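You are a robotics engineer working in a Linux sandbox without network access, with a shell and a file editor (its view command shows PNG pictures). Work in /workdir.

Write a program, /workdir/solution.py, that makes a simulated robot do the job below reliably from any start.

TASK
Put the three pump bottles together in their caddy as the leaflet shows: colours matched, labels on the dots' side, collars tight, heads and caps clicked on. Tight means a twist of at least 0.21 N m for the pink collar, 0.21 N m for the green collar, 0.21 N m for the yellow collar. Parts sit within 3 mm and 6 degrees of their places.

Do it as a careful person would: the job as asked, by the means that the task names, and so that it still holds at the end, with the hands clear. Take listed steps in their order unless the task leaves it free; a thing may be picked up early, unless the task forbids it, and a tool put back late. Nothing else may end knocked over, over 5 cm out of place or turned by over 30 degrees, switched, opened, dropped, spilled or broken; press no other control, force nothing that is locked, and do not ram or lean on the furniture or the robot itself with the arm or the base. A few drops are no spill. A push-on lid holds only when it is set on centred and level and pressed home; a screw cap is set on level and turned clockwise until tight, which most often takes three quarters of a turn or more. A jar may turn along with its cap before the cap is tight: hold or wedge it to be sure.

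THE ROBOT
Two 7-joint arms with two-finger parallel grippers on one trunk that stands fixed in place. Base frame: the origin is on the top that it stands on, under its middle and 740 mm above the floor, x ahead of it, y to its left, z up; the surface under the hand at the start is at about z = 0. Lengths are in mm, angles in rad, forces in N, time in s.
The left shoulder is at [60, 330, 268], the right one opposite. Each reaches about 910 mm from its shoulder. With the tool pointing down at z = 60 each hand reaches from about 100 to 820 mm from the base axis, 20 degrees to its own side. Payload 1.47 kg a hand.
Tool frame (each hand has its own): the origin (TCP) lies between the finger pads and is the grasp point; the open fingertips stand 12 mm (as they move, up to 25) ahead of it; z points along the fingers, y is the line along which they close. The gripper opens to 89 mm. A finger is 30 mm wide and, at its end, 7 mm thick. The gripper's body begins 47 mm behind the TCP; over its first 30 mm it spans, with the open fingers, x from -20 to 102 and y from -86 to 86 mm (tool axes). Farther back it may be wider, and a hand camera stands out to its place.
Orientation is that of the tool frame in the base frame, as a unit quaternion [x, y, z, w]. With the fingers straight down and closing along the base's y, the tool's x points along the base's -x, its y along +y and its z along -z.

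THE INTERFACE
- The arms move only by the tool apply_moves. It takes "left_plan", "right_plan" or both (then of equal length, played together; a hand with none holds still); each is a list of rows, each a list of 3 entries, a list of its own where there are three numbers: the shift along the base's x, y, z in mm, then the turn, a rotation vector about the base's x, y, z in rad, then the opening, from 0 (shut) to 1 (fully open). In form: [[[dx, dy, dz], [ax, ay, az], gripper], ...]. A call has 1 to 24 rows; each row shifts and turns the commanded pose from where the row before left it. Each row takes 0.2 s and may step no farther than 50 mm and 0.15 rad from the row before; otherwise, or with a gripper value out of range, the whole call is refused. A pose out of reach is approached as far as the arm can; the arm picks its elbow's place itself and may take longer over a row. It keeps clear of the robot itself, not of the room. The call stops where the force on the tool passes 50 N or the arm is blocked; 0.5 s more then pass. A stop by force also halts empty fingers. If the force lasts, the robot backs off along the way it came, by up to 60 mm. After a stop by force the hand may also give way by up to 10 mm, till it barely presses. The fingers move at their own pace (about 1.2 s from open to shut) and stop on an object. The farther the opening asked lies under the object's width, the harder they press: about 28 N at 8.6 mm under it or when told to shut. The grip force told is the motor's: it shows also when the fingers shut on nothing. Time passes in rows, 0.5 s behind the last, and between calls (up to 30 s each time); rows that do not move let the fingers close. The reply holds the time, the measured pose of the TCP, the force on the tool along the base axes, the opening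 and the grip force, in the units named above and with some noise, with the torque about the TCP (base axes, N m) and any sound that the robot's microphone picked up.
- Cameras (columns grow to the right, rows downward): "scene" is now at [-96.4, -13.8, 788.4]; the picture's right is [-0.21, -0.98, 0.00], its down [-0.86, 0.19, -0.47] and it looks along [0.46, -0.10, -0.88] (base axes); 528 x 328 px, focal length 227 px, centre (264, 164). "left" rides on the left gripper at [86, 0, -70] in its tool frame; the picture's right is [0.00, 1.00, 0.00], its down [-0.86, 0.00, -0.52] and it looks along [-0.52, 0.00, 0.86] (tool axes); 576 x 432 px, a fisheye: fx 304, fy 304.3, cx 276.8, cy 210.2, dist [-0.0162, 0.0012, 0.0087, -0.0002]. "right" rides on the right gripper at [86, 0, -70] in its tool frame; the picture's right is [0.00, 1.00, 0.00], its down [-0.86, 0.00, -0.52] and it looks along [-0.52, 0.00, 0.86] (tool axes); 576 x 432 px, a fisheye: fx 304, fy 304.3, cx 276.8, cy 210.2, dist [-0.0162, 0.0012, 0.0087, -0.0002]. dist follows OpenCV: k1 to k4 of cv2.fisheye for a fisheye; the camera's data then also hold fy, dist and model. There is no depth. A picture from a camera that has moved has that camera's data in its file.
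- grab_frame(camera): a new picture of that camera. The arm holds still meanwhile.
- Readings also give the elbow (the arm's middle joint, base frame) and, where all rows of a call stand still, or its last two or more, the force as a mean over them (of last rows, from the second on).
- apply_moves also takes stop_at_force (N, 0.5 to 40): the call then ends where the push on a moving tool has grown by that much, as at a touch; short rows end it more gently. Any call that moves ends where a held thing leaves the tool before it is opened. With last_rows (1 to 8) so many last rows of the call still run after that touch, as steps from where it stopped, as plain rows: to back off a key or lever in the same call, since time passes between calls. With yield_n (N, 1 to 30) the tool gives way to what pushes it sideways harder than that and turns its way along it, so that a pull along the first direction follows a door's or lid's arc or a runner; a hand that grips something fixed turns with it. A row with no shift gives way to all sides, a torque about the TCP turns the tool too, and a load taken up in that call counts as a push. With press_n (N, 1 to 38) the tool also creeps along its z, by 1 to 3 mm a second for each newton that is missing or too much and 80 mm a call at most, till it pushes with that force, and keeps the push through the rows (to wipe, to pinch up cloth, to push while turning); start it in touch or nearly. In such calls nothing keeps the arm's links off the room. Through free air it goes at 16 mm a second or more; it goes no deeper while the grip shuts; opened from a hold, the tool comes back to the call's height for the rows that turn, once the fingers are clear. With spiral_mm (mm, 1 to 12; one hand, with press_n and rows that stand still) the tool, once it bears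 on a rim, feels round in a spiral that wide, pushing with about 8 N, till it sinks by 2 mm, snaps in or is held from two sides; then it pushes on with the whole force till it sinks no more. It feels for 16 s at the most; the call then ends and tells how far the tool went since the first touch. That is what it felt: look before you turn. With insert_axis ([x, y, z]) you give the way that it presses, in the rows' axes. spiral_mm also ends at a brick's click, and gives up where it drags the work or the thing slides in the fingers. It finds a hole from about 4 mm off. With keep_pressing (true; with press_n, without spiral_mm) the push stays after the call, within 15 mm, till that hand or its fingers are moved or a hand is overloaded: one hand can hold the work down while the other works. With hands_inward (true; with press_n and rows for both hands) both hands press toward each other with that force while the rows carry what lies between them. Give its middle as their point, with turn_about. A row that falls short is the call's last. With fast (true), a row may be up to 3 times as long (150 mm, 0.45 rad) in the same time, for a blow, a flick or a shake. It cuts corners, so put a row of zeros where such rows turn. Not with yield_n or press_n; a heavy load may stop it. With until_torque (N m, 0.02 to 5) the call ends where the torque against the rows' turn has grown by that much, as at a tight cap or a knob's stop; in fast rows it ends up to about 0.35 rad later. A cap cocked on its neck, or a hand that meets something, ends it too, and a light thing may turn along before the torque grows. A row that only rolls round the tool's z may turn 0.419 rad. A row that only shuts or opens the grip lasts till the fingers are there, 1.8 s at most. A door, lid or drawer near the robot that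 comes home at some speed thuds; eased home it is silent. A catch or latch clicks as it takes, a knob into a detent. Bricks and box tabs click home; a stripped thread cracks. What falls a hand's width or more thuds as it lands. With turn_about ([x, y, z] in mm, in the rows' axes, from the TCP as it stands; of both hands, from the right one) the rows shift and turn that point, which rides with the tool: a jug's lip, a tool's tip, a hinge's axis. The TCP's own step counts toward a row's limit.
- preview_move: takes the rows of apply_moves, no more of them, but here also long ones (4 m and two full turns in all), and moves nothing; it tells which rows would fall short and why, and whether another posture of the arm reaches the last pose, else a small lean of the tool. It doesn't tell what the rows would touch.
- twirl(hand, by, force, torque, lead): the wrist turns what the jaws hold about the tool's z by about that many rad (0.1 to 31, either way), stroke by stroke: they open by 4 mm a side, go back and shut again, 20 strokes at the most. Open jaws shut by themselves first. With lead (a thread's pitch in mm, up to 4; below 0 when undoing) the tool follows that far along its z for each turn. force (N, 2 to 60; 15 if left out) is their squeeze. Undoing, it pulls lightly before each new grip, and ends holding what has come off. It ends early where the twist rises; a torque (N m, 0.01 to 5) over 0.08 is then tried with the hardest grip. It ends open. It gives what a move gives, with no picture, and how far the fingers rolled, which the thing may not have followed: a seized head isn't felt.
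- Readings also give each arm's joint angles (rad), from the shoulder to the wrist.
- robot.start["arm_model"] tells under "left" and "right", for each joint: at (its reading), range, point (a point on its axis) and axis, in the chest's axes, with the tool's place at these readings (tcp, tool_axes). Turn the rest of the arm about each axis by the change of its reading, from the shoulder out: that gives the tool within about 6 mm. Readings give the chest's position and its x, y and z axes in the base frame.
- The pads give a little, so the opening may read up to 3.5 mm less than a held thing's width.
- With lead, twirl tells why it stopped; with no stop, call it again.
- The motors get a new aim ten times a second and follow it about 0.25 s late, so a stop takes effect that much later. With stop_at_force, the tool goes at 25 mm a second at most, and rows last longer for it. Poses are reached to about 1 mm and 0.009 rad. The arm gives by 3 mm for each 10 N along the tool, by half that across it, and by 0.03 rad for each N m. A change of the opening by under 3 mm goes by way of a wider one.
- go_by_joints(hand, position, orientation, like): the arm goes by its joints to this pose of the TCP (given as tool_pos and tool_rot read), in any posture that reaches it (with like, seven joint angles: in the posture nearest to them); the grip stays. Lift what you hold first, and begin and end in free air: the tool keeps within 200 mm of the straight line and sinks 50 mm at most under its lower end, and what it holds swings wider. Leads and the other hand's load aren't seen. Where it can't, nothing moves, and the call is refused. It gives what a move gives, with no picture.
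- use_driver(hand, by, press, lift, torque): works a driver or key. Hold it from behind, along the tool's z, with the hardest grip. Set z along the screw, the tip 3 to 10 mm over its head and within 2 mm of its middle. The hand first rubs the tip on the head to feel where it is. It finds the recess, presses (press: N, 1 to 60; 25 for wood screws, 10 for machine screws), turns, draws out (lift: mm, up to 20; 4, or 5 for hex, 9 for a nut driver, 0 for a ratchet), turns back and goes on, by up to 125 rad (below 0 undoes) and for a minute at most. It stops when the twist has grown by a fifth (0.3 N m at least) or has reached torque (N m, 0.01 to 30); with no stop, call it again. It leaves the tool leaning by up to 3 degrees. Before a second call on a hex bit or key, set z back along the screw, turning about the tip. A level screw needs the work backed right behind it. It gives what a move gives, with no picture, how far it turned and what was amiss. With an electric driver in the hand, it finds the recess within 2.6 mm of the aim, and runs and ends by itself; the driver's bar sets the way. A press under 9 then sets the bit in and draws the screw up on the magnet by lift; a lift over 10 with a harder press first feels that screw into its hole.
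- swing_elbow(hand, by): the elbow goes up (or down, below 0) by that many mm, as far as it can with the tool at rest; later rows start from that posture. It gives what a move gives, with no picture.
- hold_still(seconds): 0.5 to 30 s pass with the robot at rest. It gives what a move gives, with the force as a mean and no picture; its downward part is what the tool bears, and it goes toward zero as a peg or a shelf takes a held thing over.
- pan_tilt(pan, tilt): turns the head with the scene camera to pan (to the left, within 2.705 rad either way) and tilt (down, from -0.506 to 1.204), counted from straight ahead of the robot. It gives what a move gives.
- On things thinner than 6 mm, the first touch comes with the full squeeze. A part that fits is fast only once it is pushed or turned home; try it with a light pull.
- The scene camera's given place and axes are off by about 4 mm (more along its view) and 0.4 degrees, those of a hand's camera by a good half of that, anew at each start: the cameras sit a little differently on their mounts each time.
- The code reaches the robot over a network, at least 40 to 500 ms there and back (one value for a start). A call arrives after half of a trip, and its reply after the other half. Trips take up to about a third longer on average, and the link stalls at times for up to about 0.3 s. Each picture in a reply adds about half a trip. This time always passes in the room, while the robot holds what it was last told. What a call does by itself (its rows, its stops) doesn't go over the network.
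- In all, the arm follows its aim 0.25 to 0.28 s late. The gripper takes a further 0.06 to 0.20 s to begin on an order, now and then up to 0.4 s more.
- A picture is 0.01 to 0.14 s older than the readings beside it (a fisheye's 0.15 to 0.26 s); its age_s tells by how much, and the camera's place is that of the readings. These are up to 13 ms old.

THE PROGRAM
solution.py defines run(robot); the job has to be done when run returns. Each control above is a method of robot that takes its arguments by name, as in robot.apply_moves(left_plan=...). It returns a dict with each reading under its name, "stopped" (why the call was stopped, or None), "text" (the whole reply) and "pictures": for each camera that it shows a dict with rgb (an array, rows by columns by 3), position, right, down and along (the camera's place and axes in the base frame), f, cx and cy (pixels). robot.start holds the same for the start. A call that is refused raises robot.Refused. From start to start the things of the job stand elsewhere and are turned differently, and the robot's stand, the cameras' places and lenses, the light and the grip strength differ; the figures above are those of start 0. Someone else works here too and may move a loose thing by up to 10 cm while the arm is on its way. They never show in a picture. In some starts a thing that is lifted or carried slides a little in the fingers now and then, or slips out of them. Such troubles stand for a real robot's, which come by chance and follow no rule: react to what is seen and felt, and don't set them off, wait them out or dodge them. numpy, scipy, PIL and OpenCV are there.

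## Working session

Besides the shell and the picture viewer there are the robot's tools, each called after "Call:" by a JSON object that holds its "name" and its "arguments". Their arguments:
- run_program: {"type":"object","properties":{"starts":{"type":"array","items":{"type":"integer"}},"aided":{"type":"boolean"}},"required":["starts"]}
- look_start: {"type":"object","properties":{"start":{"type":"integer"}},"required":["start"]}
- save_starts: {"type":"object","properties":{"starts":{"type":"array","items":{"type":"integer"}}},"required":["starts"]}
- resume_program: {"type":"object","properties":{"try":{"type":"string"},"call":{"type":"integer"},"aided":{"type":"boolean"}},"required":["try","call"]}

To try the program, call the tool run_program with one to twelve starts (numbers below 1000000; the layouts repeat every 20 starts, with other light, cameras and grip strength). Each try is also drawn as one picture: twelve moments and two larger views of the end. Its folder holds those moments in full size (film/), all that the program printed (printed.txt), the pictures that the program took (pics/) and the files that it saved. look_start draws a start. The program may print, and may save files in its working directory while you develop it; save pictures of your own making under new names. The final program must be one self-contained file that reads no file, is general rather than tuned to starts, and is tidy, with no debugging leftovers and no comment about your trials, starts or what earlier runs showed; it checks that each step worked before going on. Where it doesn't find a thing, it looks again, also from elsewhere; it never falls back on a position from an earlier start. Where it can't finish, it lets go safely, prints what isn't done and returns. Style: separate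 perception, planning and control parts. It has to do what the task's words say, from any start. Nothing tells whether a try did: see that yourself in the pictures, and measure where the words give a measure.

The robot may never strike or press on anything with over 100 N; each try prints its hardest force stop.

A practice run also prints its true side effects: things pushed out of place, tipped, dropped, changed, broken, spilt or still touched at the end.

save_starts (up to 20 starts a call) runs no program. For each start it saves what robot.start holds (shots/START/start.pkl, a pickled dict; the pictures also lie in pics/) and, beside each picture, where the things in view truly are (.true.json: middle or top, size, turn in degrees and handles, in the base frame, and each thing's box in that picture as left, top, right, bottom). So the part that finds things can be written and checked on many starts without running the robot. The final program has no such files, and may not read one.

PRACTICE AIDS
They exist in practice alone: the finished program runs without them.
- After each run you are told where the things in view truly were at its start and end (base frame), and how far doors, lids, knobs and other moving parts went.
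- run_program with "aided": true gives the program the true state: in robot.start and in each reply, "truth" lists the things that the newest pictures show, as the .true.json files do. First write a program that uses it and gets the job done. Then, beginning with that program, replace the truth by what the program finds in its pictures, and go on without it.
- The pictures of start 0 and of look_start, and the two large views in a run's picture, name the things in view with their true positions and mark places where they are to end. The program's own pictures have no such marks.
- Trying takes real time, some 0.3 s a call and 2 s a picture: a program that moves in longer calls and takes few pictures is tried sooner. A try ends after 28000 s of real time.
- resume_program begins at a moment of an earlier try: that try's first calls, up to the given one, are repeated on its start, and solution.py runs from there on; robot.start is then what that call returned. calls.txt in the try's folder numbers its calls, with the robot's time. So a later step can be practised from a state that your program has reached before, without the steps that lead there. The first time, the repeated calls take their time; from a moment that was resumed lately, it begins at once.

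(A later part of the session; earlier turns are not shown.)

View /workdir/v/z2.png

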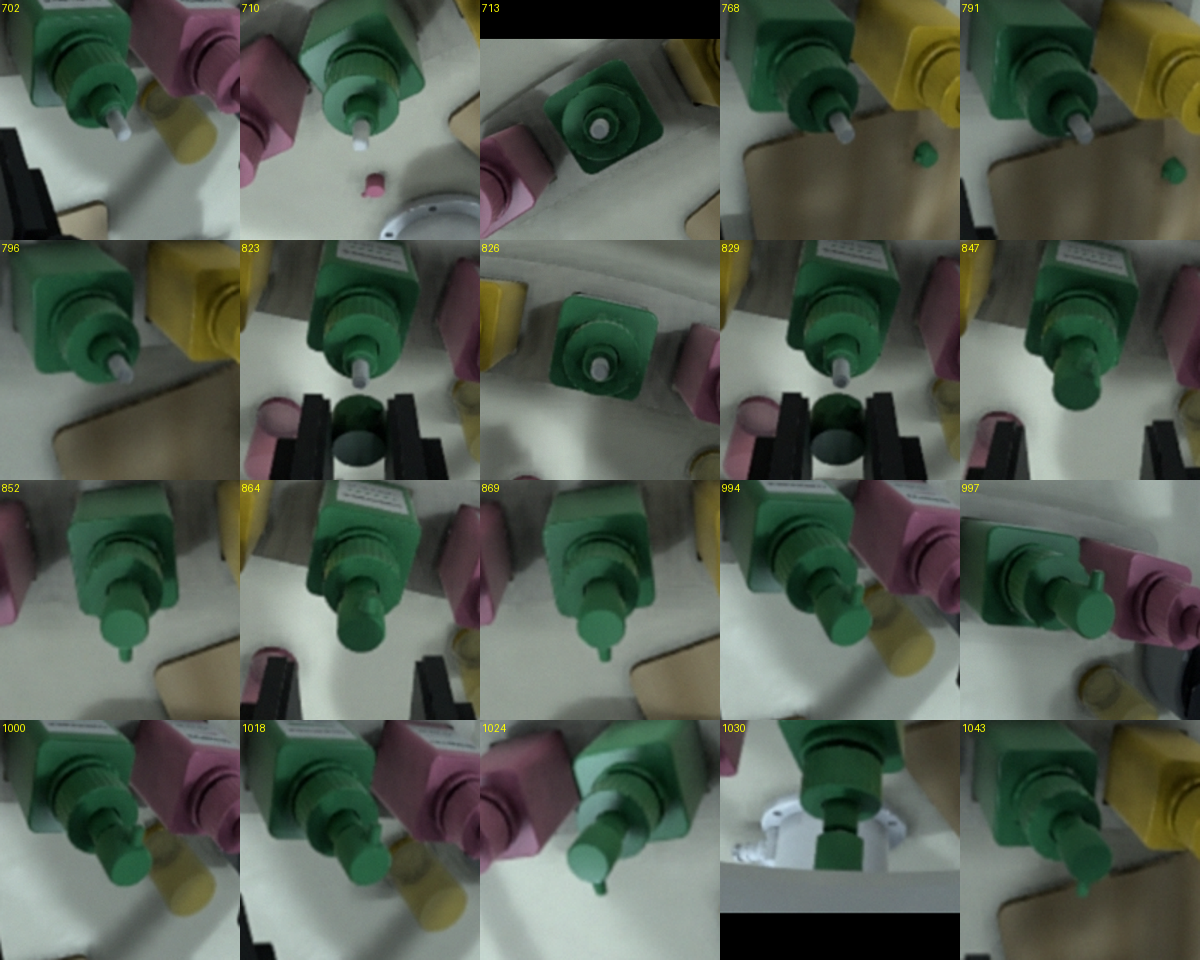

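Call:
{"name": "run_program", "arguments": {"starts": [251,252,253,254,255,256,258,259,277,261,262,266]}}

```text
start 251: the program ran to its end; ended at 1836 s after 1055 calls; force stops 0; side effects: none; picture: runs/036_start251/film.png
truly, at the start (base frame, mm): bottle caddy middle [239.0, -184.0, 20.0], turned 164.0 degrees; pink bottle middle [151.0, 58.0, 23.0], turned -49.0 degrees; pink pump middle [413.0, -510.0, 83.0], turned -90.0 degrees; green bottle middle [429.0, -41.0, 53.0], turned 99.0 degrees; green pump middle [413.0, -370.0, 83.0], turned -90.0 degrees; yellow bottle middle [53.0, 215.0, 53.0], turned -164.0 degrees; yellow pump middle [413.0, -440.0, 83.0], turned -90.0 degrees; pink collar middle [172.0, -628.0, 9.0], turned 51.0 degrees; pink pump head middle [376.0, -593.0, 8.0], turned 145.0 degrees; pink travel cap middle [428.0, -162.0, 32.0], turned -162.0 degrees; green collar middle [159.0, -460.0, 9.0], turned -135.0 degrees; green pump head middle [365.0, -481.0, 16.0], turned -153.0 degrees; green travel cap middle [308.0, 326.0, 32.0], turned -6.0 degrees; yellow collar middle [543.0, -464.0, 9.0], turned -60.0 degrees; yellow pump head middle [306.0, -405.0, 16.0], turned -88.0 degrees; yellow travel cap middle [324.0, -63.0, 32.0], turned -164.0 degrees
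truly, at the end (base frame, mm): bottle caddy middle [239.0, -184.0, 20.0], turned 164.0 degrees; pink bottle middle [311.0, -206.0, 63.0], turned 164.0 degrees; pink pump middle [311.0, -206.0, 82.0], turned -82.0 degrees; green bottle middle [239.0, -185.0, 63.0], turned 164.0 degrees; green pump middle [240.0, -185.0, 82.0], turned -94.0 degrees; yellow bottle middle [168.0, -164.0, 63.0], turned 163.0 degrees; yellow pump middle [168.0, -163.0, 82.0], turned -95.0 degrees; pink collar middle [311.0, -206.0, 112.0], turned 45.0 degrees; pink pump head middle [312.0, -203.0, 144.0], turned 163.0 degrees; pink travel cap middle [311.0, -206.0, 126.0], turned -153.0 degrees; green collar middle [239.0, -185.0, 112.0], turned -173.0 degrees; green pump head middle [241.0, -182.0, 144.0], turned 164.0 degrees; green travel cap middle [239.0, -185.0, 126.0], turned -22.0 degrees; yellow collar middle [168.0, -164.0, 112.0], turned -78.0 degrees; yellow pump head middle [168.0, -160.0, 144.0], turned 166.0 degrees; yellow travel cap middle [168.0, -164.0, 126.0], turned -164.0 degrees
Setback with the pink bottle: it is no longer where it was.
All three bottles are put together.

start 252: the program ran to its end; ended at 1648 s after 899 calls; force stops 0; side effects: none; picture: runs/036_start252/film.png
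truly, at the start (base frame, mm): bottle caddy middle [387.0, -8.0, 20.0], turned -86.0 degrees; pink bottle middle [204.0, 432.0, 53.0], turned 33.0 degrees; pink pump middle [463.0, -360.0, 83.0], turned -90.0 degrees; green bottle middle [357.0, 208.0, 61.0], turned -69.0 degrees; green pump middle [463.0, -220.0, 83.0], turned -90.0 degrees; yellow bottle middle [425.0, 124.0, 51.0], turned 56.0 degrees; yellow pump middle [463.0, -290.0, 83.0], turned -90.0 degrees; pink collar middle [210.0, -422.0, 9.0], turned 13.0 degrees; pink pump head middle [414.0, -360.0, 16.0], turned -179.0 degrees; pink travel cap middle [377.0, 484.0, 32.0], turned 70.0 degrees; green collar middle [243.0, -96.0, 9.0], turned 81.0 degrees; green pump head middle [255.0, -211.0, 16.0], turned -132.0 degrees; green travel cap middle [267.0, 133.0, 32.0], turned -56.0 degrees; yellow collar middle [469.0, -39.0, 9.0], turned -61.0 degrees; yellow pump head middle [536.0, -287.0, 8.0], turned 115.0 degrees; yellow travel cap middle [219.0, 29.0, 32.0], turned -83.0 degrees
truly, at the end (base frame, mm): bottle caddy middle [387.0, -8.0, 20.0], turned -86.0 degrees; pink bottle middle [383.0, 67.0, 63.0], turned -86.0 degrees; pink pump middle [382.0, 67.0, 82.0], turned -81.0 degrees; green bottle middle [387.0, -8.0, 63.0], turned -86.0 degrees; yellow bottle middle [392.0, -82.0, 63.0], turned -86.0 degrees; yellow pump middle [392.0, -83.0, 83.0], turned -89.0 degrees; pink collar middle [383.0, 67.0, 112.0], turned -26.0 degrees; pink pump head middle [379.0, 67.0, 144.0], turned -86.0 degrees; pink travel cap middle [383.0, 67.0, 126.0], turned 71.0 degrees; green collar middle [387.0, -8.0, 112.0], turned 67.0 degrees; green pump head middle [384.0, -8.0, 144.0], turned -86.0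 degrees; green travel cap middle [387.0, -8.0, 126.0], turned -49.0 degrees; yellow collar middle [392.0, -82.0, 112.0], turned -61.0 degrees; yellow pump head middle [389.0, -83.0, 144.0], turned -86.0 degrees; yellow travel cap middle [392.0, -82.0, 126.0], turned -76.0 degrees; bottle leaflet middle [622.0, 0.0, 133.0], turned -88.0 degrees
Setback with the green head: it lies otherwise than it seemed.
Setback with the green head: it lies otherwise than it seemed.
All three bottles are put together.

start 253: the program ran to its end; ended at 1914 s after 894 calls; force stops 0; side effects: none; picture: runs/036_start253/film.png
truly, at the start (base frame, mm): bottle caddy middle [206.0, -54.0, 20.0], turned 20.0 degrees; pink bottle middle [419.0, 286.0, 61.0], turned 69.0 degrees; pink pump middle [356.0, -472.0, 83.0], turned -98.0 degrees; green bottle middle [358.0, 374.0, 23.0], turned -16.0 degrees; green pump middle [376.0, -333.0, 83.0], turned -98.0 degrees; yellow bottle middle [519.0, 218.0, 53.0], turned -118.0 degrees; yellow pump middle [366.0, -402.0, 83.0], turned -98.0 degrees; pink collar middle [280.0, -445.0, 17.0], turned 37.0 degrees; pink pump head middle [496.0, -428.0, 8.0], turned -151.0 degrees; pink travel cap middle [405.0, -44.0, 32.0], turned 129.0 degrees; green collar middle [220.0, -245.0, 14.0], turned 52.0 degrees; green pump head middle [266.0, -321.0, 16.0], turned -123.0 degrees; green travel cap middle [71.0, 136.0, 32.0], turned 151.0 degrees; yellow collar middle [322.0, -184.0, 9.0], turned -125.0 degrees; yellow pump head middle [368.0, -280.0, 16.0], turned -170.0 degrees; yellow travel cap middle [147.0, 144.0, 32.0], turned -11.0 degrees
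truly, at the end (base frame, mm): bottle caddy middle [206.0, -54.0, 20.0], turned 20.0 degrees; pink bottle middle [137.0, -79.0, 63.0], turned 20.0 degrees; pink pump middle [136.0, -79.0, 82.0], turned -78.0 degrees; green bottle middle [207.0, -54.0, 63.0], turned 20.0 degrees; yellow bottle middle [276.0, -28.0, 63.0], turned 20.0 degrees; yellow pump middle [276.0, -28.0, 82.0], turned -86.0 degrees; pink collar middle [137.0, -79.0, 112.0], turned 24.0 degrees; pink pump head middle [137.0, -82.0, 144.0], turned 20.0 degrees; pink travel cap middle [137.0, -79.0, 126.0], turned 126.0 degrees; green collar middle [207.0, -54.0, 112.0], turned 38.0 degrees; green pump head middle [208.0, -57.0, 144.0], turned 19.0 degrees; green travel cap middle [207.0, -54.0, 126.0], turned 142.0 degrees; yellow collar middle [276.0, -28.0, 112.0], turned -138.0 degrees; yellow pump head middle [277.0, -31.0, 144.0], turned 21.0 degrees; yellow travel cap middle [276.0, -28.0, 126.0], turned -26.0 degrees; bottle leaflet middle [572.0, -84.0, 133.0], turned -89.0 degrees
All three bottles are put together.

start 254: the program ran to its end; ended at 1670 s after 978 calls; force stops 0; side effects: none; picture: runs/036_start254/film.png
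truly, at the start (base frame, mm): bottle caddy middle [221.0, -127.0, 20.0], turned -81.0 degrees; pink bottle middle [309.0, 376.0, 53.0], turned 45.0 degrees; pink pump middle [463.0, -460.0, 83.0], turned -90.0 degrees; green bottle middle [448.0, 184.0, 61.0], turned -133.0 degrees; green pump middle [463.0, -320.0, 83.0], turned -90.0 degrees; yellow bottle middle [148.0, 154.0, 23.0], turned 86.0 degrees; yellow pump middle [463.0, -390.0, 83.0], turned -90.0 degrees; pink collar middle [102.0, -472.0, 9.0], turned -35.0 degrees; pink pump head middle [459.0, -94.0, 8.0], turned -34.0 degrees; pink travel cap middle [413.0, 113.0, 40.0], turned 25.0 degrees; green collar middle [405.0, -382.0, 17.0], turned 81.0 degrees; green pump head middle [346.0, -75.0, 8.0], turned 111.0 degrees; green travel cap middle [364.0, 217.0, 40.0], turned -176.0 degrees; yellow collar middle [299.0, -489.0, 17.0], turned -115.0 degrees; yellow pump head middle [531.0, -324.0, 8.0], turned 83.0 degrees; yellow travel cap middle [348.0, -165.0, 32.0], turned 151.0 degrees
truly, at the end (base frame, mm): bottle caddy middle [221.0, -127.0, 20.0], turned -81.0 degrees; pink bottle middle [210.0, -53.0, 63.0], turned -81.0 degrees; pink pump middle [210.0, -54.0, 82.0], turned -83.0 degrees; green bottle middle [221.0, -127.0, 63.0], turned -80.0 degrees; green pump middle [222.0, -127.0, 82.0], turned -89.0 degrees; yellow bottle middle [232.0, -201.0, 63.0], turned -81.0 degrees; yellow pump middle [232.0, -200.0, 82.0], turned -92.0 degrees; pink collar middle [210.0, -53.0, 112.0], turned 29.0 degrees; pink pump head middle [207.0, -54.0, 144.0], turned -81.0 degrees; pink travel cap middle [210.0, -53.0, 126.0], turned 27.0 degrees; green collar middle [221.0, -127.0, 112.0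], turned 104.0 degrees; green pump head middle [219.0, -127.0, 144.0], turned -81.0 degrees; green travel cap middle [221.0, -127.0, 126.0], turned 173.0 degrees; yellow collar middle [232.0, -201.0, 112.0], turned -140.0 degrees; yellow pump head middle [229.0, -201.0, 144.0], turned -81.0 degrees; yellow travel cap middle [232.0, -201.0, 126.0], turned 136.0 degrees
All three bottles are put together.

start 255: the program ran to its end; ended at 1702 s after 916 calls; force stops 0; side effects: none; picture: runs/036_start255/film.png
truly, at the start (base frame, mm): bottle caddy middle [395.0, 0.0, 20.0], turned -90.0 degrees; pink bottle middle [128.0, 426.0, 53.0], turned -38.0 degrees; pink pump middle [463.0, -360.0, 83.0], turned -90.0 degrees; green bottle middle [641.0, 333.0, 53.0], turned -74.0 degrees; green pump middle [463.0, -220.0, 83.0], turned -90.0 degrees; yellow bottle middle [488.0, 320.0, 61.0], turned 162.0 degrees; yellow pump middle [463.0, -290.0, 83.0], turned -90.0 degrees; pink collar middle [183.0, -349.0, 9.0], turned 71.0 degrees; pink pump head middle [208.0, -62.0, 8.0], turned 161.0 degrees; pink travel cap middle [217.0, 121.0, 32.0], turned -92.0 degrees; green collar middle [423.0, -445.0, 9.0], turned -82.0 degrees; green pump head middle [385.0, -187.0, 16.0], turned -101.0 degrees; green travel cap middle [473.0, 120.0, 32.0], turned 104.0 degrees; yellow collar middle [291.0, -49.0, 9.0], turned -139.0 degrees; yellow pump head middle [222.0, -130.0, 8.0], turned 138.0 degrees; yellow travel cap middle [299.0, 114.0, 32.0], turned 19.0 degrees
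truly, at the end (base frame, mm): bottle caddy middle [394.0, 0.0, 20.0], turned -91.0 degrees; pink bottle middle [395.0, 75.0, 63.0], turned -90.0 degrees; pink pump middle [394.0, 75.0, 82.0], turned -92.0 degrees; green bottle middle [394.0, 1.0, 63.0], turned -90.0 degrees; green pump middle [394.0, 0.0, 82.0], turned -80.0 degrees; yellow bottle middle [393.0, -75.0, 63.0], turned -90.0 degrees; yellow pump middle [394.0, -74.0, 82.0], turned -85.0 degrees; pink collar middle [395.0, 75.0, 112.0], turned 162.0 degrees; pink pump head middle [391.0, 75.0, 144.0], turned -90.0 degrees; pink travel cap middle [395.0, 75.0, 126.0], turned -85.0 degrees; green collar middle [394.0, 1.0, 112.0], turned -105.0 degrees; green pump head middle [391.0, 0.0, 144.0], turned -93.0 degrees; green travel cap middle [394.0, 1.0, 126.0], turned 104.0 degrees; yellow collar middle [393.0, -75.0, 112.0], turned -172.0 degrees; yellow pump head middle [391.0, -74.0, 144.0], turned -86.0 degrees; yellow travel cap middle [393.0, -75.0, 126.0], turned 21.0 degrees
Setback with the green head: it lies otherwise than it seemed.
Setback with the green head: it lies otherwise than it seemed.
Setback with the green head: it lies otherwise than it seemed.
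Setback with the green head: it lies otherwise than it seemed.
Setback with the pink cap: it is no longer where it was.
All three bottles are put together.

start 256: the program ran to its end; ended at 1450 s after 821 calls; force stops 0; side effects: none; picture: runs/036_start256/film.png
truly, at the start (base frame, mm): bottle caddy middle [352.0, -143.0, 20.0], turned -23.0 degrees; pink bottle middle [592.0, 234.0, 53.0], turned -103.0 degrees; pink pump middle [463.0, -460.0, 83.0], turned -90.0 degrees; green bottle middle [193.0, 154.0, 53.0], turned 103.0 degrees; green pump middle [463.0, -320.0, 83.0], turned -90.0 degrees; yellow bottle middle [287.0, 259.0, 61.0], turned -3.0 degrees; yellow pump middle [463.0, -390.0, 83.0], turned -90.0 degrees; pink collar middle [399.0, -368.0, 17.0], turned -143.0 degrees; pink pump head middle [575.0, -417.0, 8.0], turned -90.0 degrees; pink travel cap middle [175.0, -45.0, 32.0], turned -157.0 degrees; green collar middle [605.0, -494.0, 9.0], turned -89.0 degrees; green pump head middle [140.0, -144.0, 8.0], turned 36.0 degrees; green travel cap middle [435.0, 131.0, 40.0], turned -103.0 degrees; yellow collar middle [170.0, -210.0, 9.0], turned 81.0 degrees; yellow pump head middle [223.0, -346.0, 8.0], turned 44.0 degrees; yellow travel cap middle [290.0, 159.0, 40.0], turned 0.0 degrees
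truly, at the end (base frame, mm): bottle caddy middle [352.0, -143.0, 20.0], turned -23.0 degrees; pink bottle middle [284.0, -114.0, 63.0], turned -23.0 degrees; pink pump middle [284.0, -114.0, 82.0], turned -98.0 degrees; green bottle middle [353.0, -144.0, 63.0], turned -23.0 degrees; green pump middle [353.0, -143.0, 82.0], turned -100.0 degrees; yellow bottle middle [422.0, -172.0, 63.0], turned -23.0 degrees; yellow pump middle [422.0, -172.0, 82.0], turned -87.0 degrees; pink collar middle [284.0, -114.0, 112.0], turned -159.0 degrees; pink pump head middle [282.0, -117.0, 144.0], turned -23.0 degrees; pink travel cap middle [284.0, -114.0, 126.0], turned -159.0 degrees; green collar middle [353.0, -144.0, 112.0], turned -108.0 degrees; green pump head middle [351.0, -146.0, 144.0], turned -22.0 degrees; green travel cap middle [353.0, -144.0, 126.0], turned -102.0 degrees; yellow collar middle [422.0, -172.0, 112.0], turned 61.0 degrees; yellow pump head middle [421.0, -175.0, 144.0], turned -23.0 degrees; yellow travel cap middle [422.0, -172.0, 126.0], turned 3.0 degrees
All three bottles are put together.

start 258: the program ran to its end; ended at 1493 s after 803 calls; force stops 0; side effects: none; picture: runs/036_start258/film.png
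truly, at the start (base frame, mm): bottle caddy middle [171.0, -87.0, 20.0], turned 86.0 degrees; pink bottle middle [600.0, 230.0, 53.0], turned 80.0 degrees; pink pump middle [463.0, -460.0, 83.0], turned -90.0 degrees; green bottle middle [294.0, -41.0, 53.0], turned 172.0 degrees; green pump middle [463.0, -320.0, 83.0], turned -90.0 degrees; yellow bottle middle [201.0, 196.0, 53.0], turned -36.0 degrees; yellow pump middle [463.0, -390.0, 83.0], turned -90.0 degrees; pink collar middle [346.0, -421.0, 17.0], turned -22.0 degrees; pink pump head middle [333.0, -103.0, 8.0], turned -163.0 degrees; pink travel cap middle [494.0, 356.0, 32.0], turned 112.0 degrees; green collar middle [275.0, -545.0, 9.0], turned -84.0 degrees; green pump head middle [417.0, -585.0, 8.0], turned -25.0 degrees; green travel cap middle [278.0, 261.0, 40.0], turned 144.0 degrees; yellow collar middle [417.0, -176.0, 9.0], turned -52.0 degrees; yellow pump head middle [397.0, -364.0, 16.0], turned 47.0 degrees; yellow travel cap middle [425.0, 187.0, 40.0], turned -21.0 degrees
truly, at the end (base frame, mm): bottle caddy middle [172.0, -87.0, 20.0], turned 86.0 degrees; pink bottle middle [166.0, -162.0, 63.0], turned 86.0 degrees; pink pump middle [165.0, -163.0, 82.0], turned -100.0 degrees; green bottle middle [172.0, -88.0, 63.0], turned 85.0 degrees; green pump middle [171.0, -87.0, 82.0], turned -94.0 degrees; yellow bottle middle [177.0, -13.0, 63.0], turned 86.0 degrees; yellow pump middle [178.0, -13.0, 82.0], turned -77.0 degrees; pink collar middle [166.0, -162.0, 112.0], turned -42.0 degrees; pink pump head middle [168.0, -163.0, 144.0], turned 85.0 degrees; pink travel cap middle [166.0, -162.0, 126.0], turned 40.0 degrees; green collar middle [172.0, -88.0, 112.0], turned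 -77.0 degrees; green pump head middle [174.0, -87.0, 144.0], turned 86.0 degrees; green travel cap middle [172.0, -88.0, 126.0], turned 87.0 degrees; yellow collar middle [177.0, -13.0, 112.0], turned -78.0 degrees; yellow pump head middle [181.0, -13.0, 144.0], turned 86.0 degrees; yellow travel cap middle [177.0, -13.0, 126.0], turned -44.0 degrees
Setback with the pink head: it is no longer where it was.
All three bottles are put together.

start 259: the program ran to its end; ended at 1647 s after 948 calls; force stops 0; side effects: none; picture: runs/036_start259/film.png
truly, at the start (base frame, mm): bottle caddy middle [367.0, -158.0, 20.0], turned 167.0 degrees; pink bottle middle [537.0, 209.0, 53.0], turned 42.0 degrees; pink pump middle [463.0, -560.0, 83.0], turned -90.0 degrees; green bottle middle [227.0, 244.0, 53.0], turned 143.0 degrees; green pump middle [463.0, -420.0, 83.0], turned -90.0 degrees; yellow bottle middle [200.0, 89.0, 53.0], turned 24.0 degrees; yellow pump middle [463.0, -490.0, 83.0], turned -90.0 degrees; pink collar middle [404.0, -281.0, 9.0], turned 66.0 degrees; pink pump head middle [306.0, -285.0, 8.0], turned -2.0 degrees; pink travel cap middle [569.0, 86.0, 32.0], turned 155.0 degrees; green collar middle [415.0, -414.0, 17.0], turned -47.0 degrees; green pump head middle [102.0, -449.0, 8.0], turned -28.0 degrees; green travel cap middle [249.0, -52.0, 32.0], turned -29.0 degrees; yellow collar middle [334.0, -358.0, 15.0], turned 11.0 degrees; yellow pump head middle [363.0, -644.0, 8.0], turned 77.0 degrees; yellow travel cap middle [292.0, 137.0, 40.0], turned -46.0 degrees
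truly, at the end (base frame, mm): bottle caddy middle [367.0, -158.0, 20.0], turned 167.0 degrees; pink bottle middle [440.0, -174.0, 63.0], turned 166.0 degrees; pink pump middle [440.0, -175.0, 82.0], turned -85.0 degrees; green bottle middle [368.0, -157.0, 63.0], turned 167.0 degrees; green pump middle [368.0, -158.0, 82.0], turned -98.0 degrees; yellow bottle middle [294.0, -142.0, 63.0], turned 166.0 degrees; yellow pump middle [294.0, -142.0, 82.0], turned -98.0 degrees; pink collar middle [440.0, -174.0, 112.0], turned 47.0 degrees; pink pump head middle [440.0, -172.0, 144.0], turned 168.0 degrees; pink travel cap middle [440.0, -174.0, 126.0], turned 146.0 degrees; green collar middle [368.0, -157.0, 112.0], turned -79.0 degrees; green pump head middle [368.0, -155.0, 144.0], turned 166.0 degrees; green travel cap middle [368.0, -157.0, 126.0], turned -32.0 degrees; yellow collar middle [294.0, -142.0, 112.0], turned 7.0 degrees; yellow pump head middle [294.0, -139.0, 144.0], turned 166.0 degrees; yellow travel cap middle [294.0, -142.0, 126.0], turned -36.0 degrees
Setback with the green collar: it is no longer where it was.
All three bottles are put together.

start 277: the program ran to its end; ended at 1797 s after 995 calls; force stops 0; side effects: none; picture: runs/036_start277/film.png
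truly, at the start (base frame, mm): bottle caddy middle [323.0, -61.0, 20.0], turned -139.0 degrees; pink bottle middle [485.0, 337.0, 53.0], turned 109.0 degrees; pink pump middle [413.0, -410.0, 83.0], turned -90.0 degrees; green bottle middle [352.0, 450.0, 23.0], turned 89.0 degrees; green pump middle [413.0, -270.0, 83.0], turned -90.0 degrees; yellow bottle middle [316.0, 54.0, 23.0], turned 79.0 degrees; yellow pump middle [413.0, -340.0, 83.0], turned -90.0 degrees; pink collar middle [242.0, -257.0, 17.0], turned 53.0 degrees; pink pump head middle [136.0, -249.0, 8.0], turned -157.0 degrees; pink travel cap middle [99.0, 23.0, 32.0], turned 125.0 degrees; green collar middle [276.0, -544.0, 9.0], turned -173.0 degrees; green pump head middle [568.0, -368.0, 8.0], turned 179.0 degrees; green travel cap middle [242.0, 83.0, 32.0], turned 7.0 degrees; yellow collar middle [317.0, -343.0, 17.0], turned -71.0 degrees; yellow pump head middle [312.0, -272.0, 16.0], turned -144.0 degrees; yellow travel cap middle [561.0, 215.0, 32.0], turned 127.0 degrees
truly, at the end (base frame, mm): bottle caddy middle [323.0, -61.0, 20.0], turned -140.0 degrees; pink bottle middle [380.0, -12.0, 63.0], turned -140.0 degrees; pink pump middle [379.0, -12.0, 82.0], turned -78.0 degrees; green bottle middle [323.0, -60.0, 63.0], turned -140.0 degrees; green pump middle [324.0, -61.0, 82.0], turned -86.0 degrees; yellow bottle middle [266.0, -109.0, 63.0], turned -140.0 degrees; yellow pump middle [265.0, -109.0, 82.0], turned -93.0 degrees; pink collar middle [380.0, -12.0, 112.0], turned 40.0 degrees; pink pump head middle [377.0, -10.0, 144.0], turned -139.0 degrees; pink travel cap middle [380.0, -12.0, 126.0], turned 111.0 degrees; green collar middle [323.0, -60.0, 112.0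], turned 163.0 degrees; green pump head middle [322.0, -58.0, 144.0], turned -141.0 degrees; green travel cap middle [323.0, -60.0, 126.0], turned 20.0 degrees; yellow collar middle [266.0, -109.0, 112.0], turned -95.0 degrees; yellow pump head middle [263.0, -107.0, 144.0], turned -140.0 degrees; yellow travel cap middle [266.0, -109.0, 126.0], turned 140.0 degrees
Setback with the pink head: it is no longer where it was.
All three bottles are put together.

start 261: the program ran to its end; ended at 1882 s after 1029 calls; force stops 0; side effects: none; picture: runs/036_start261/film.png
truly, at the start (base frame, mm): bottle caddy middle [395.0, 0.0, 20.0], turned -90.0 degrees; pink bottle middle [410.0, 166.0, 61.0], turned 162.0 degrees; pink pump middle [463.0, -360.0, 83.0], turned -90.0 degrees; green bottle middle [583.0, 348.0, 53.0], turned 5.0 degrees; green pump middle [463.0, -220.0, 83.0], turned -90.0 degrees; yellow bottle middle [262.0, 448.0, 53.0], turned -180.0 degrees; yellow pump middle [463.0, -290.0, 83.0], turned -90.0 degrees; pink collar middle [252.0, 16.0, 9.0], turned -23.0 degrees; pink pump head middle [338.0, -331.0, 16.0], turned -174.0 degrees; pink travel cap middle [253.0, -53.0, 32.0], turned 155.0 degrees; green collar middle [180.0, -366.0, 9.0], turned 179.0 degrees; green pump head middle [464.0, -13.0, 8.0], turned -58.0 degrees; green travel cap middle [122.0, 122.0, 32.0], turned 36.0 degrees; yellow collar middle [260.0, -296.0, 17.0], turned -101.0 degrees; yellow pump head middle [367.0, -287.0, 16.0], turned -118.0 degrees; yellow travel cap middle [194.0, 317.0, 19.0], turned 88.0 degrees
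truly, at the end (base frame, mm): bottle caddy middle [395.0, 0.0, 20.0], turned -90.0 degrees; pink bottle middle [395.0, 75.0, 63.0], turned -90.0 degrees; pink pump middle [395.0, 76.0, 82.0], turned -83.0 degrees; green bottle middle [395.0, 0.0, 63.0], turned -90.0 degrees; yellow bottle middle [396.0, -74.0, 63.0], turned -90.0 degrees; yellow pump middle [396.0, -74.0, 82.0], turned -95.0 degrees; pink collar middle [395.0, 75.0, 112.0], turned -44.0 degrees; pink pump head middle [392.0, 76.0, 144.0], turned -90.0 degrees; pink travel cap middle [395.0, 75.0, 126.0], turned 150.0 degrees; green collar middle [395.0, 0.0, 112.0], turned 167.0 degrees; green pump head middle [392.0, 0.0, 144.0], turned -90.0 degrees; green travel cap middle [395.0, 0.0, 126.0], turned 62.0 degrees; yellow collar middle [396.0, -74.0, 112.0], turned -114.0 degrees; yellow pump head middle [393.0, -74.0, 144.0], turned -90.0 degrees; yellow travel cap middle [396.0, -74.0, 126.0], turned 109.0 degrees; bottle leaflet middle [618.0, 16.0, 133.0], turned -88.0 degrees
Setback with the pink head: it is no longer where it was.
Setback with the yellow cap: it is not to be seen.
Setback with the yellow cap: it is not to be seen.
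All three bottles are put together.

start 262: the program ran to its end; ended at 1665 s after 898 calls; force stops 0; side effects: none; picture: runs/036_start262/film.png
truly, at the start (base frame, mm): bottle caddy middle [305.0, 9.0, 20.0], turned -101.0 degrees; pink bottle middle [328.0, 178.0, 61.0], turned 59.0 degrees; pink pump middle [340.0, -362.0, 83.0], turned -91.0 degrees; green bottle middle [209.0, 308.0, 61.0], turned 110.0 degrees; green pump middle [344.0, -222.0, 83.0], turned -91.0 degrees; yellow bottle middle [69.0, 157.0, 53.0], turned -167.0 degrees; yellow pump middle [342.0, -292.0, 83.0], turned -91.0 degrees; pink collar middle [455.0, -357.0, 9.0], turned 120.0 degrees; pink pump head middle [247.0, -368.0, 16.0], turned -25.0 degrees; pink travel cap middle [293.0, 486.0, 32.0], turned 177.0 degrees; green collar middle [130.0, -33.0, 9.0], turned -174.0 degrees; green pump head middle [188.0, 23.0, 8.0], turned 108.0 degrees; green travel cap middle [173.0, 118.0, 32.0], turned -6.0 degrees; yellow collar middle [387.0, -462.0, 9.0], turned 53.0 degrees; yellow pump head middle [216.0, -232.0, 16.0], turned -15.0 degrees; yellow travel cap middle [442.0, 383.0, 19.0], turned -84.0 degrees
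truly, at the end (base frame, mm): bottle caddy middle [305.0, 10.0, 20.0], turned -101.0 degrees; pink bottle middle [320.0, 84.0, 63.0], turned -101.0 degrees; pink pump middle [319.0, 84.0, 82.0], turned -81.0 degrees; green bottle middle [305.0, 10.0, 63.0], turned -101.0 degrees; green pump middle [305.0, 10.0, 82.0], turned -87.0 degrees; yellow bottle middle [290.0, -64.0, 63.0], turned -101.0 degrees; yellow pump middle [290.0, -65.0, 82.0], turned -101.0 degrees; pink collar middle [320.0, 84.0, 112.0], turned 100.0 degrees; pink pump head middle [317.0, 85.0, 144.0], turned -102.0 degrees; pink travel cap middle [320.0, 84.0, 126.0], turned -146.0 degrees; green collar middle [305.0, 10.0, 112.0], turned 167.0 degrees; green pump head middle [302.0, 11.0, 144.0], turned -102.0 degrees; green travel cap middle [305.0, 10.0, 126.0], turned 6.0 degrees; yellow collar middle [290.0, -64.0, 112.0], turned 49.0 degrees; yellow pump head middle [287.0, -64.0, 144.0], turned -102.0 degrees; yellow travel cap middle [290.0, -64.0, 126.0], turned -75.0 degrees
Setback with the green bottle: there is no clear way to carry it.
All three bottles are put together.

start 266: the program ran to its end; ended at 1861 s after 1001 calls; force stops 0; side effects: none; picture: runs/036_start266/film.png
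truly, at the start (base frame, mm): bottle caddy middle [423.0, -2.0, 20.0], turned -111.0 degrees; pink bottle middle [185.0, 419.0, 53.0], turned -143.0 degrees; pink pump middle [435.0, -364.0, 83.0], turned -98.0 degrees; green bottle middle [556.0, 367.0, 23.0], turned -4.0 degrees; green pump middle [454.0, -225.0, 83.0], turned -98.0 degrees; yellow bottle middle [385.0, 232.0, 61.0], turned -29.0 degrees; yellow pump middle [444.0, -295.0, 83.0], turned -98.0 degrees; pink collar middle [525.0, -285.0, 9.0], turned -96.0 degrees; pink pump head middle [575.0, -258.0, 8.0], turned -107.0 degrees; pink travel cap middle [251.0, 206.0, 40.0], turned -42.0 degrees; green collar middle [376.0, -470.0, 9.0], turned 171.0 degrees; green pump head middle [279.0, -415.0, 8.0], turned -5.0 degrees; green travel cap middle [395.0, 349.0, 40.0], turned 1.0 degrees; yellow collar middle [243.0, 21.0, 9.0], turned 83.0 degrees; yellow pump head middle [274.0, -81.0, 8.0], turned 176.0 degrees; yellow travel cap middle [416.0, 476.0, 19.0], turned -98.0 degrees
truly, at the end (base frame, mm): bottle caddy middle [423.0, -2.0, 20.0], turned -111.0 degrees; pink bottle middle [450.0, 69.0, 63.0], turned -111.0 degrees; pink pump middle [449.0, 69.0, 82.0], turned -88.0 degrees; green bottle middle [423.0, -2.0, 63.0], turned -112.0 degrees; green pump middle [423.0, -2.0, 82.0], turned -101.0 degrees; yellow bottle middle [396.0, -71.0, 63.0], turned -111.0 degrees; yellow pump middle [396.0, -71.0, 82.0], turned -87.0 degrees; pink collar middle [450.0, 69.0, 112.0], turned -111.0 degrees; pink pump head middle [446.0, 70.0, 144.0], turned -112.0 degrees; pink travel cap middle [450.0, 69.0, 126.0], turned -37.0 degrees; green collar middle [423.0, -2.0, 112.0], turned 145.0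 degrees; green pump head middle [420.0, -1.0, 144.0], turned -112.0 degrees; green travel cap middle [423.0, -2.0, 126.0], turned 28.0 degrees; yellow collar middle [396.0, -71.0, 112.0], turned 74.0 degrees; yellow pump head middle [393.0, -69.0, 144.0], turned -111.0 degrees; yellow travel cap middle [396.0, -71.0, 126.0], turned -61.0 degrees
Setback with the green bottle: the arm fell short.
Setback with the green cap: there is no clear way to carry it.
All three bottles are put together.
```

```bash
cd /workdir; sed -n 1,330p src/c_perception.py
```

```text
# ======================================================================================
# Perception
# ======================================================================================

EDGE_BIAS = 0.4  # px by which a coloured outline shows inside its true place
EDGE_NOISE = 0.45  # px
NO_MATCH, FAIR_FIT, GOOD_FIT = 0.22, 0.38, 0.52  # shares of an outline that lie on edges in the pictures

# What is expected of a pose: it is near the anchor, with these spreads of shift and turn along the axes.
Prior = namedtuple("Prior", "anchor axes spread")
Edges = namedtuple("Edges", "points normals offsets expected")
# quality is the share of an outline that lies on edges, lead tells how surely the part's sides are told
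# apart, and merit ranks rival fits.
Fit = namedtuple("Fit", "merit quality lead pose")
NO_FIT = Fit(0.0, 0.0, 0.0, None)
# By how much a part stands above its seat, leans, and is turned about the vertical.
Offset = namedtuple("Offset", "height lean turn")


def layer(logs, name):
    """Brightness or the strength of a colour, from log RGB values relative to the table's."""
    if name == "luma":
        return logs.mean(-1)
    red, blue = logs[..., 0] - logs[..., 1], logs[..., 2] - logs[..., 1]
    if name == "pink":
        return np.maximum(0.88 * red + 0.47 * blue, 0)
    if name == "green":
        return np.maximum(-0.9 * red - 0.2 * blue, 0)
    if name == "yellow":
        return np.maximum(-0.9 * blue - 1.35 * abs(red), 0)
    return np.clip(0.55 * red - 0.83 * blue, 0, 0.25)


class Camera:
    """What is learnt about a hand's camera: how it sits on its mount, and the table's colour in it."""

    def __init__(self):
        self.offset = np.eye(4)
        self.balance(np.full(3, 110.0))

    def balance(self, table_colour):
        levels = np.arange(256)[:, None, None] / table_colour
        self.logs = np.log(0.92 * levels + 0.08).astype(np.float32)


class View:
    """A picture from a hand's camera, with the robot's shape when it was taken."""

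    def __init__(self, picture, camera, robot_solid, number):
        self.image = np.ascontiguousarray(picture["rgb"], np.uint8)
        self.camera, self.robot_solid, self.number = camera, robot_solid, number
        axes = np.column_stack([picture["right"], picture["down"], picture["along"]])
        self.told_pose = make_pose(picture["position"], Rotation.from_matrix(axes).as_matrix())
        self.focal = np.array([picture["f"], picture["fy"]])
        self.centre = np.array([picture["cx"], picture["cy"]])
        self.distortion = np.append(np.asarray(picture["dist"])[::-1], 1.0)

    @property
    def pose(self):
        return self.told_pose @ self.camera.offset

    @property
    def eye(self):
        return self.pose[:3, 3]

    def project(self, points):
        """The pixels of the points, and which of them fall into the usable part of the picture."""
        local = to_inner(self.pose, points)
        radius = np.hypot(local[..., 0], local[..., 1]) + 1e-9
        angle = np.arctan2(radius, local[..., 2])
        scale = angle * np.polyval(self.distortion, np.minimum(angle, 1.3) ** 2) / radius
        pixels = local[..., :2] * scale[..., None] * self.focal + self.centre
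        inside = (abs(pixels - [288, 193]) < [282, 187]).all(-1) & (angle < 1.0)
        return pixels, inside

    def rays(self, pixels):
        flat = (pixels - self.centre) / self.focal
        radius = norm(flat) + 1e-9
        angle = radius
        for _ in range(5):
            angle = radius / np.polyval(self.distortion, angle ** 2)
        local = np.concatenate([flat * (np.sin(angle) / radius)[..., None], np.cos(angle)[..., None]], -1)
        return local @ self.pose[:3, :3].T

    def colours(self, pixels):
        """RGB values at a two-dimensional array of pixels."""
        return cv2.remap(self.image, pixels.astype(np.float32), None, cv2.INTER_LINEAR)

    def layer(self, name, colours=None):
        return layer(cv2.LUT(self.image if colours is None else colours, self.camera.logs), name)

    def free_pixels(self, solid):
        """A coarse mask of the pixels that do not show the solid."""
        height, width = self.image.shape[:2]
        columns, rows = np.meshgrid(np.arange(4, width, 8), np.arange(4, height, 8))
        ends = self.eye + self.rays(np.column_stack([columns.ravel(), rows.ravel()]))
        free = np.isinf(solid.first_hit(self.eye, ends, 2.0)).reshape(rows.shape)
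        return cv2.resize(free.astype(np.float32), (width, height))

    def cover(self, things):
        """A mask of the pixels that the things take up."""
        mask = np.zeros(self.image.shape[:2], np.uint8)
        for thing in things:
            for block in thing.shape.blocks:
                pixels, inside = self.project(to_outer(thing.pose, block.corners))
                if inside.any():
                    cv2.fillConvexPoly(mask, cv2.convexHull(pixels.round().astype(np.int32)), 1)
        return cv2.dilate(mask, np.ones((5, 5), np.uint8)) > 0


def vote(evidence, points, doubt=0.6):
    """The weighted mean of image values at the points, over (view, values, weights) triples."""
    total, weight = np.zeros(points.shape[:-1]), np.full(points.shape[:-1], doubt)
    for view, values, weights in evidence:
        pixels, inside = view.project(points)
        columns, rows = (pixels[inside] + 0.5).astype(int).T
        total[inside] += values[rows, columns] * weights[rows, columns]
        weight[inside] += weights[rows, columns]
    return total / weight


def peaks(scores, count, spacing):
    """The indices of the highest local maxima."""
    indices = np.argwhere(scores >= ndimage.maximum_filter(scores, spacing))
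    return [tuple(index) for index in indices[np.argsort(-scores[tuple(indices.T)])[:count]]]


# ---- Outlines and edges --------------------------------------------------------------

def outline(thing, view):
    """Points on the thing's outline, their outward normals, which are white, and which have it behind them."""
    shape, eye = thing.shape, to_inner(thing.pose, view.eye)
    axes = axes_along(shape.middle - eye)
    step = np.clip(shape.size * view.focal[0] / norm(shape.middle - eye) / 16, 1.5, 5)
    points, tangents, white, backed = [], [], [], []
    for block, vertices in zip(shape.contours, shape.contour_vertices):
        flat = (vertices - eye) @ axes
        flat = flat[:, :2] / np.maximum(flat[:, 2:], 20) * view.focal[0]
        starts = cv2.convexHull(flat.astype(np.float32), returnPoints=False)[:, 0]
        ends = np.roll(starts, -1)
        lengths = norm(flat[ends] - flat[starts]) + 1e-9
        marks = np.arange(0, lengths.sum(), step)
        sides = np.minimum(np.searchsorted(lengths.cumsum(), marks, "right"), len(starts) - 1)
        along = vertices[ends[sides]] - vertices[starts[sides]]
        found = vertices[ends[sides]] - along * ((lengths.cumsum()[sides] - marks) / lengths[sides])[:, None]
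        hits = np.full(len(found), np.inf)
        if shape.contours is shape.blocks and len(shape.blocks) > 1:
            others = shape.solid.only([not other.white and other is not block for other in shape.blocks])
            hits = others.first_hit(eye, found, -0.8 if block.white else 0.2)
        keep = hits > 0.999 if block.white else np.isinf(hits)
        points.append(found[keep])
        tangents.append(along[keep])
        white.append(np.full(keep.sum(), block.white))
        backed.append(np.isfinite(hits[keep]))
    points = np.vstack(points)
    normals = unit(np.cross(np.vstack(tangents), points - eye))
    return to_outer(thing.pose, points), normals @ thing.pose[:3, :3].T, np.concatenate(white), np.concatenate(backed)


def find_edges(thing, view, others, twins, reach):
    """Looks for the thing's outline within reach (px) of where it is expected.

    Points behind other things are left out. White points count only against the thing's own colour,
    coloured ones only against anything else.
    The normals come back scaled to px per mm, the offsets in px.
    """
    points, normals, white, backed = outline(thing, view)
    eye = view.eye
    pixels, usable = view.project(points)
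    usable &= others.first_hit(eye, points, 0.5) > 1
    usable &= view.robot_solid.first_hit(eye, points, 0.5) > 1
    if white.any():
        backed |= np.isfinite(twins.first_hit(eye, points, -0.8))
    usable &= np.where(white, backed, np.isinf(twins.first_hit(eye, points, 0.8)))
    points, normals, white, pixels = points[usable], normals[usable], white[usable], pixels[usable]
    if not len(points):
        return Edges(points, normals, np.zeros(0), 0)
    scale = view.focal[0] / norm(points - eye)
    outward = view.project(points + normals / scale[:, None])[0] - pixels
    steps = np.arange(-reach - 4, reach + 4.1, 0.5)
    colours = view.colours(pixels[:, None] + steps[:, None] * outward[:, None])
    if thing.colour:
        values = view.layer(thing.colour, colours) * np.where(white, -0.6, 1)[:, None]
        contrast = (values[:, 3:-13] + values[:, 5:-11] - values[:, 11:-5] - values[:, 13:-3]) / 2
        least = 0.35 * thing.shape.tint * np.where(white, 0.4, 1)
    else:
        values = view.layer("luma", colours)
        contrast, least = abs(values[:, 6:-10] - values[:, 10:-6]), 0.07
    best = (contrast * (1 - 0.4 * (steps[8:-8] / reach) ** 2)).argmax(1)
    rows = np.arange(len(points))
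    window = colours[rows[:, None], best[:, None] + np.arange(2, 15)].astype(float)
    inner, outer = window[:, :2].mean(1), window[:, -2:].mean(1)
    step = inner - outer
    share = ((window - outer[:, None]) * step[:, None]).sum(2) / (norm(step)[:, None] ** 2 + 1e-6)
    fine = (np.clip(share, -0.2, 1.2)[:, 1:-1].sum(1) - 5.5) * 0.5
    found = (contrast[rows, best] > least) & (abs(fine) < 1.6) & (norm(step) > 7)
    offsets = steps[best + 8] + fine + (EDGE_BIAS * ~white if thing.colour else 0)
    return Edges(points[found], (normals * scale[:, None])[found], offsets[found], len(points))


def edge_weights(edges, thing):
    """How much each edge counts; many points on one outline are not independent."""
    weight = min(1, thing.shape.size ** 0.5 * 4 / max(edges.expected, 1)) / EDGE_NOISE ** 2
    return np.full(len(edges.offsets), weight)


def edge_slopes(edges, pivot):
    """How the edges' places change with a shift and a turn about the pivot."""
    return np.hstack([edges.normals, np.cross(edges.points - pivot, edges.normals)])


def robust_step(slopes, offsets, weights, stiffness, pull, tolerance):
    """Weighted least squares with a prior, giving way to outliers."""
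    step = np.zeros(len(pull))
    for _ in range(4):
        weighted = slopes.T * weights / (1 + ((offsets - slopes @ step) / tolerance) ** 2) ** 2
        step = np.linalg.solve(weighted @ slopes + stiffness, weighted @ offsets + stiffness @ pull)
    return step


def loose_prior(pose, shift=15.0, angle=0.3):
    return Prior(pose, np.eye(3), [shift] * 3 + [angle] * 3)


def upright_prior(pose):
    """The prior for something that stands on the table."""
    anchor = make_pose(pose[:3, 3] * [1, 1, 0], turn(Z * heading(pose[:3, 0])))
    return Prior(anchor, np.eye(3), [15, 15, 0.1, 0.002, 0.002, 0.3])


# ---- Candidate poses -----------------------------------------------------------------

def trial_rotations(kind):
    """Ways that a part may stand, lean or lie, grouped by tilt."""
    spins = circle(24)[:6] if kind == "bottle" else [0]
    groups = [[turn(Z * spin) for spin in spins]]
    sectors = circle(24).reshape(2, 4, 3).swapaxes(0, 1)
    for tilts, ways in [([25, 47, 68], circle(24))] + [([90], sector) for sector in sectors]:
        groups.append([turn(Z * way) @ turn(Y * math.radians(tilt)) for tilt in tilts for way in ways.flat])
    return groups


def template(shape, step):
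    """Points inside and just outside the coloured blocks, relative to the middle, with their weights."""
    solid = shape.solid.only([not block.white for block in shape.blocks])
    span = np.arange(-80, 80, step)
    points = lattice(span, span, span).reshape(-1, 3)
    distances = solid.distance(points + shape.middle)
    pick = np.random.default_rng(0).permutation
    core = pick(points[(distances < -1) & (distances > -3 * step)])[:120]
    shell = pick(points[(distances > step) & (distances < 2.6 * step)])[:120]
    return np.vstack([core, shell]), np.repeat([1 / len(core), -0.7 / len(shell)], [len(core), len(shell)])


def match_template(evidence, thing, place, supports):
    """The best poses near a place, one for each group of tilts, from where the colour fills space."""
    shape = thing.shape
    step, roam = (4.0, 7) if shape.size > 30 and thing.kind != "pump" else (2.5, 5)
    points, weights = template(shape, step)
    reach = math.ceil(norm(points).max() / step) + 1
    trials = [[(rotation, support - ((shape.vertices - shape.middle) @ rotation[2]).min())
               for rotation in group for support in supports(rotation)] for group in trial_rotations(thing.kind)]
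    heights = [height for group in trials for _, height in group]
    span = np.arange(-reach - roam, reach + roam + 1) * step
    levels = np.arange(min(heights) - reach * step, max(heights) + (reach + 1) * step, step)
    volume = vote(evidence, lattice(place[0] + span, place[1] + span, levels))
    strides = np.array(volume.strides) // volume.itemsize
    shifts = lattice(np.arange(-roam, roam + 1), np.arange(-roam, roam + 1), [0]).reshape(-1, 3)
    bases = ((shifts + [reach + roam, reach + roam, 0]) @ strides).astype(int)
    matches = []
    for group in filter(None, trials):
        best = []
        for rotation, height in group:
            cells = np.round((points @ rotation.T + (height - levels[0]) * Z) / step).astype(int) @ strides
            scores = volume.ravel()[bases[:, None] + cells] @ weights
            middle = [place[0], place[1], height] + shifts[scores.argmax()] * step
            best.append((scores.max(), make_pose(middle - rotation @ shape.middle, rotation)))
        matches.append(max(best, key=lambda match: match[0]))
    return matches


def triangulate_features(views):
    """Points in space at which the pictures show the same small pattern."""
    detector, matcher = cv2.SIFT_create(700, contrastThreshold=0.02), cv2.BFMatcher()
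    features = []
    for view in views:
        spots, codes = detector.detectAndCompute(cv2.cvtColor(view.image, cv2.COLOR_RGB2GRAY), None)
        if len(spots) > 10:
            features.append((view.eye, view.rays(np.array([spot.pt for spot in spots])), codes))
    points = [np.zeros((0, 3))]
    for (eye_a, rays_a, codes_a), (eye_b, rays_b, codes_b) in itertools.combinations(features, 2):
        pairs = [(first.queryIdx, first.trainIdx) for first, second in matcher.knnMatch(codes_a, codes_b, 2)
                 if first.distance < 0.8 * second.distance]
        if not pairs:
            continue
        a, b = rays_a[[pair[0] for pair in pairs]], rays_b[[pair[1] for pair in pairs]]
        across = np.cross(a, b)
        range_a = (np.cross(eye_b - eye_a, b) * across).sum(1) / (norm(across) ** 2 + 1e-9)
        gap = abs(unit(across) @ (eye_b - eye_a))
        points.append((eye_a + a * range_a[:, None])[(gap < 4) & (range_a > 100) & (norm(across) > 0.15)])
    return np.vstack(points)


# ---- The scene -----------------------------------------------------------------------

class Scene:
    """Everything on the table, kept up to date from the hand cameras' pictures."""

    def __init__(self):
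        self.cameras = {hand: Camera() for hand in HANDS}
        self.views = []
        self.view_count = 0
        self.table = np.array([[-50.0, -700.0], [630.0, 500.0]])  # opposite corners, cautious till measured
        self.caddy = Thing("caddy")
        self.parts = {(kind, colour): Thing(kind, colour) for kind in STEPS for colour in COLOURS}
        self.boards = []
        self.leaflet, self.rack = Thing("leaflet"), Thing("rack")
        self.post = Thing("post", pose=np.eye(4))

    def add_view(self, hand, picture, robot_solid):
        view = View(picture, self.cameras[hand], robot_solid, self.view_count)
        self.views = self.views[-44:] + [view]
        self.view_count += 1
        return view

    def table_grid(self, step, z, margin=10.0):
        (near, right), (far, left) = self.table + [[margin], [-margin]]
        return lattice(np.arange(near, far, step), np.arange(right, left, step), [z])[:, :, 0]
```

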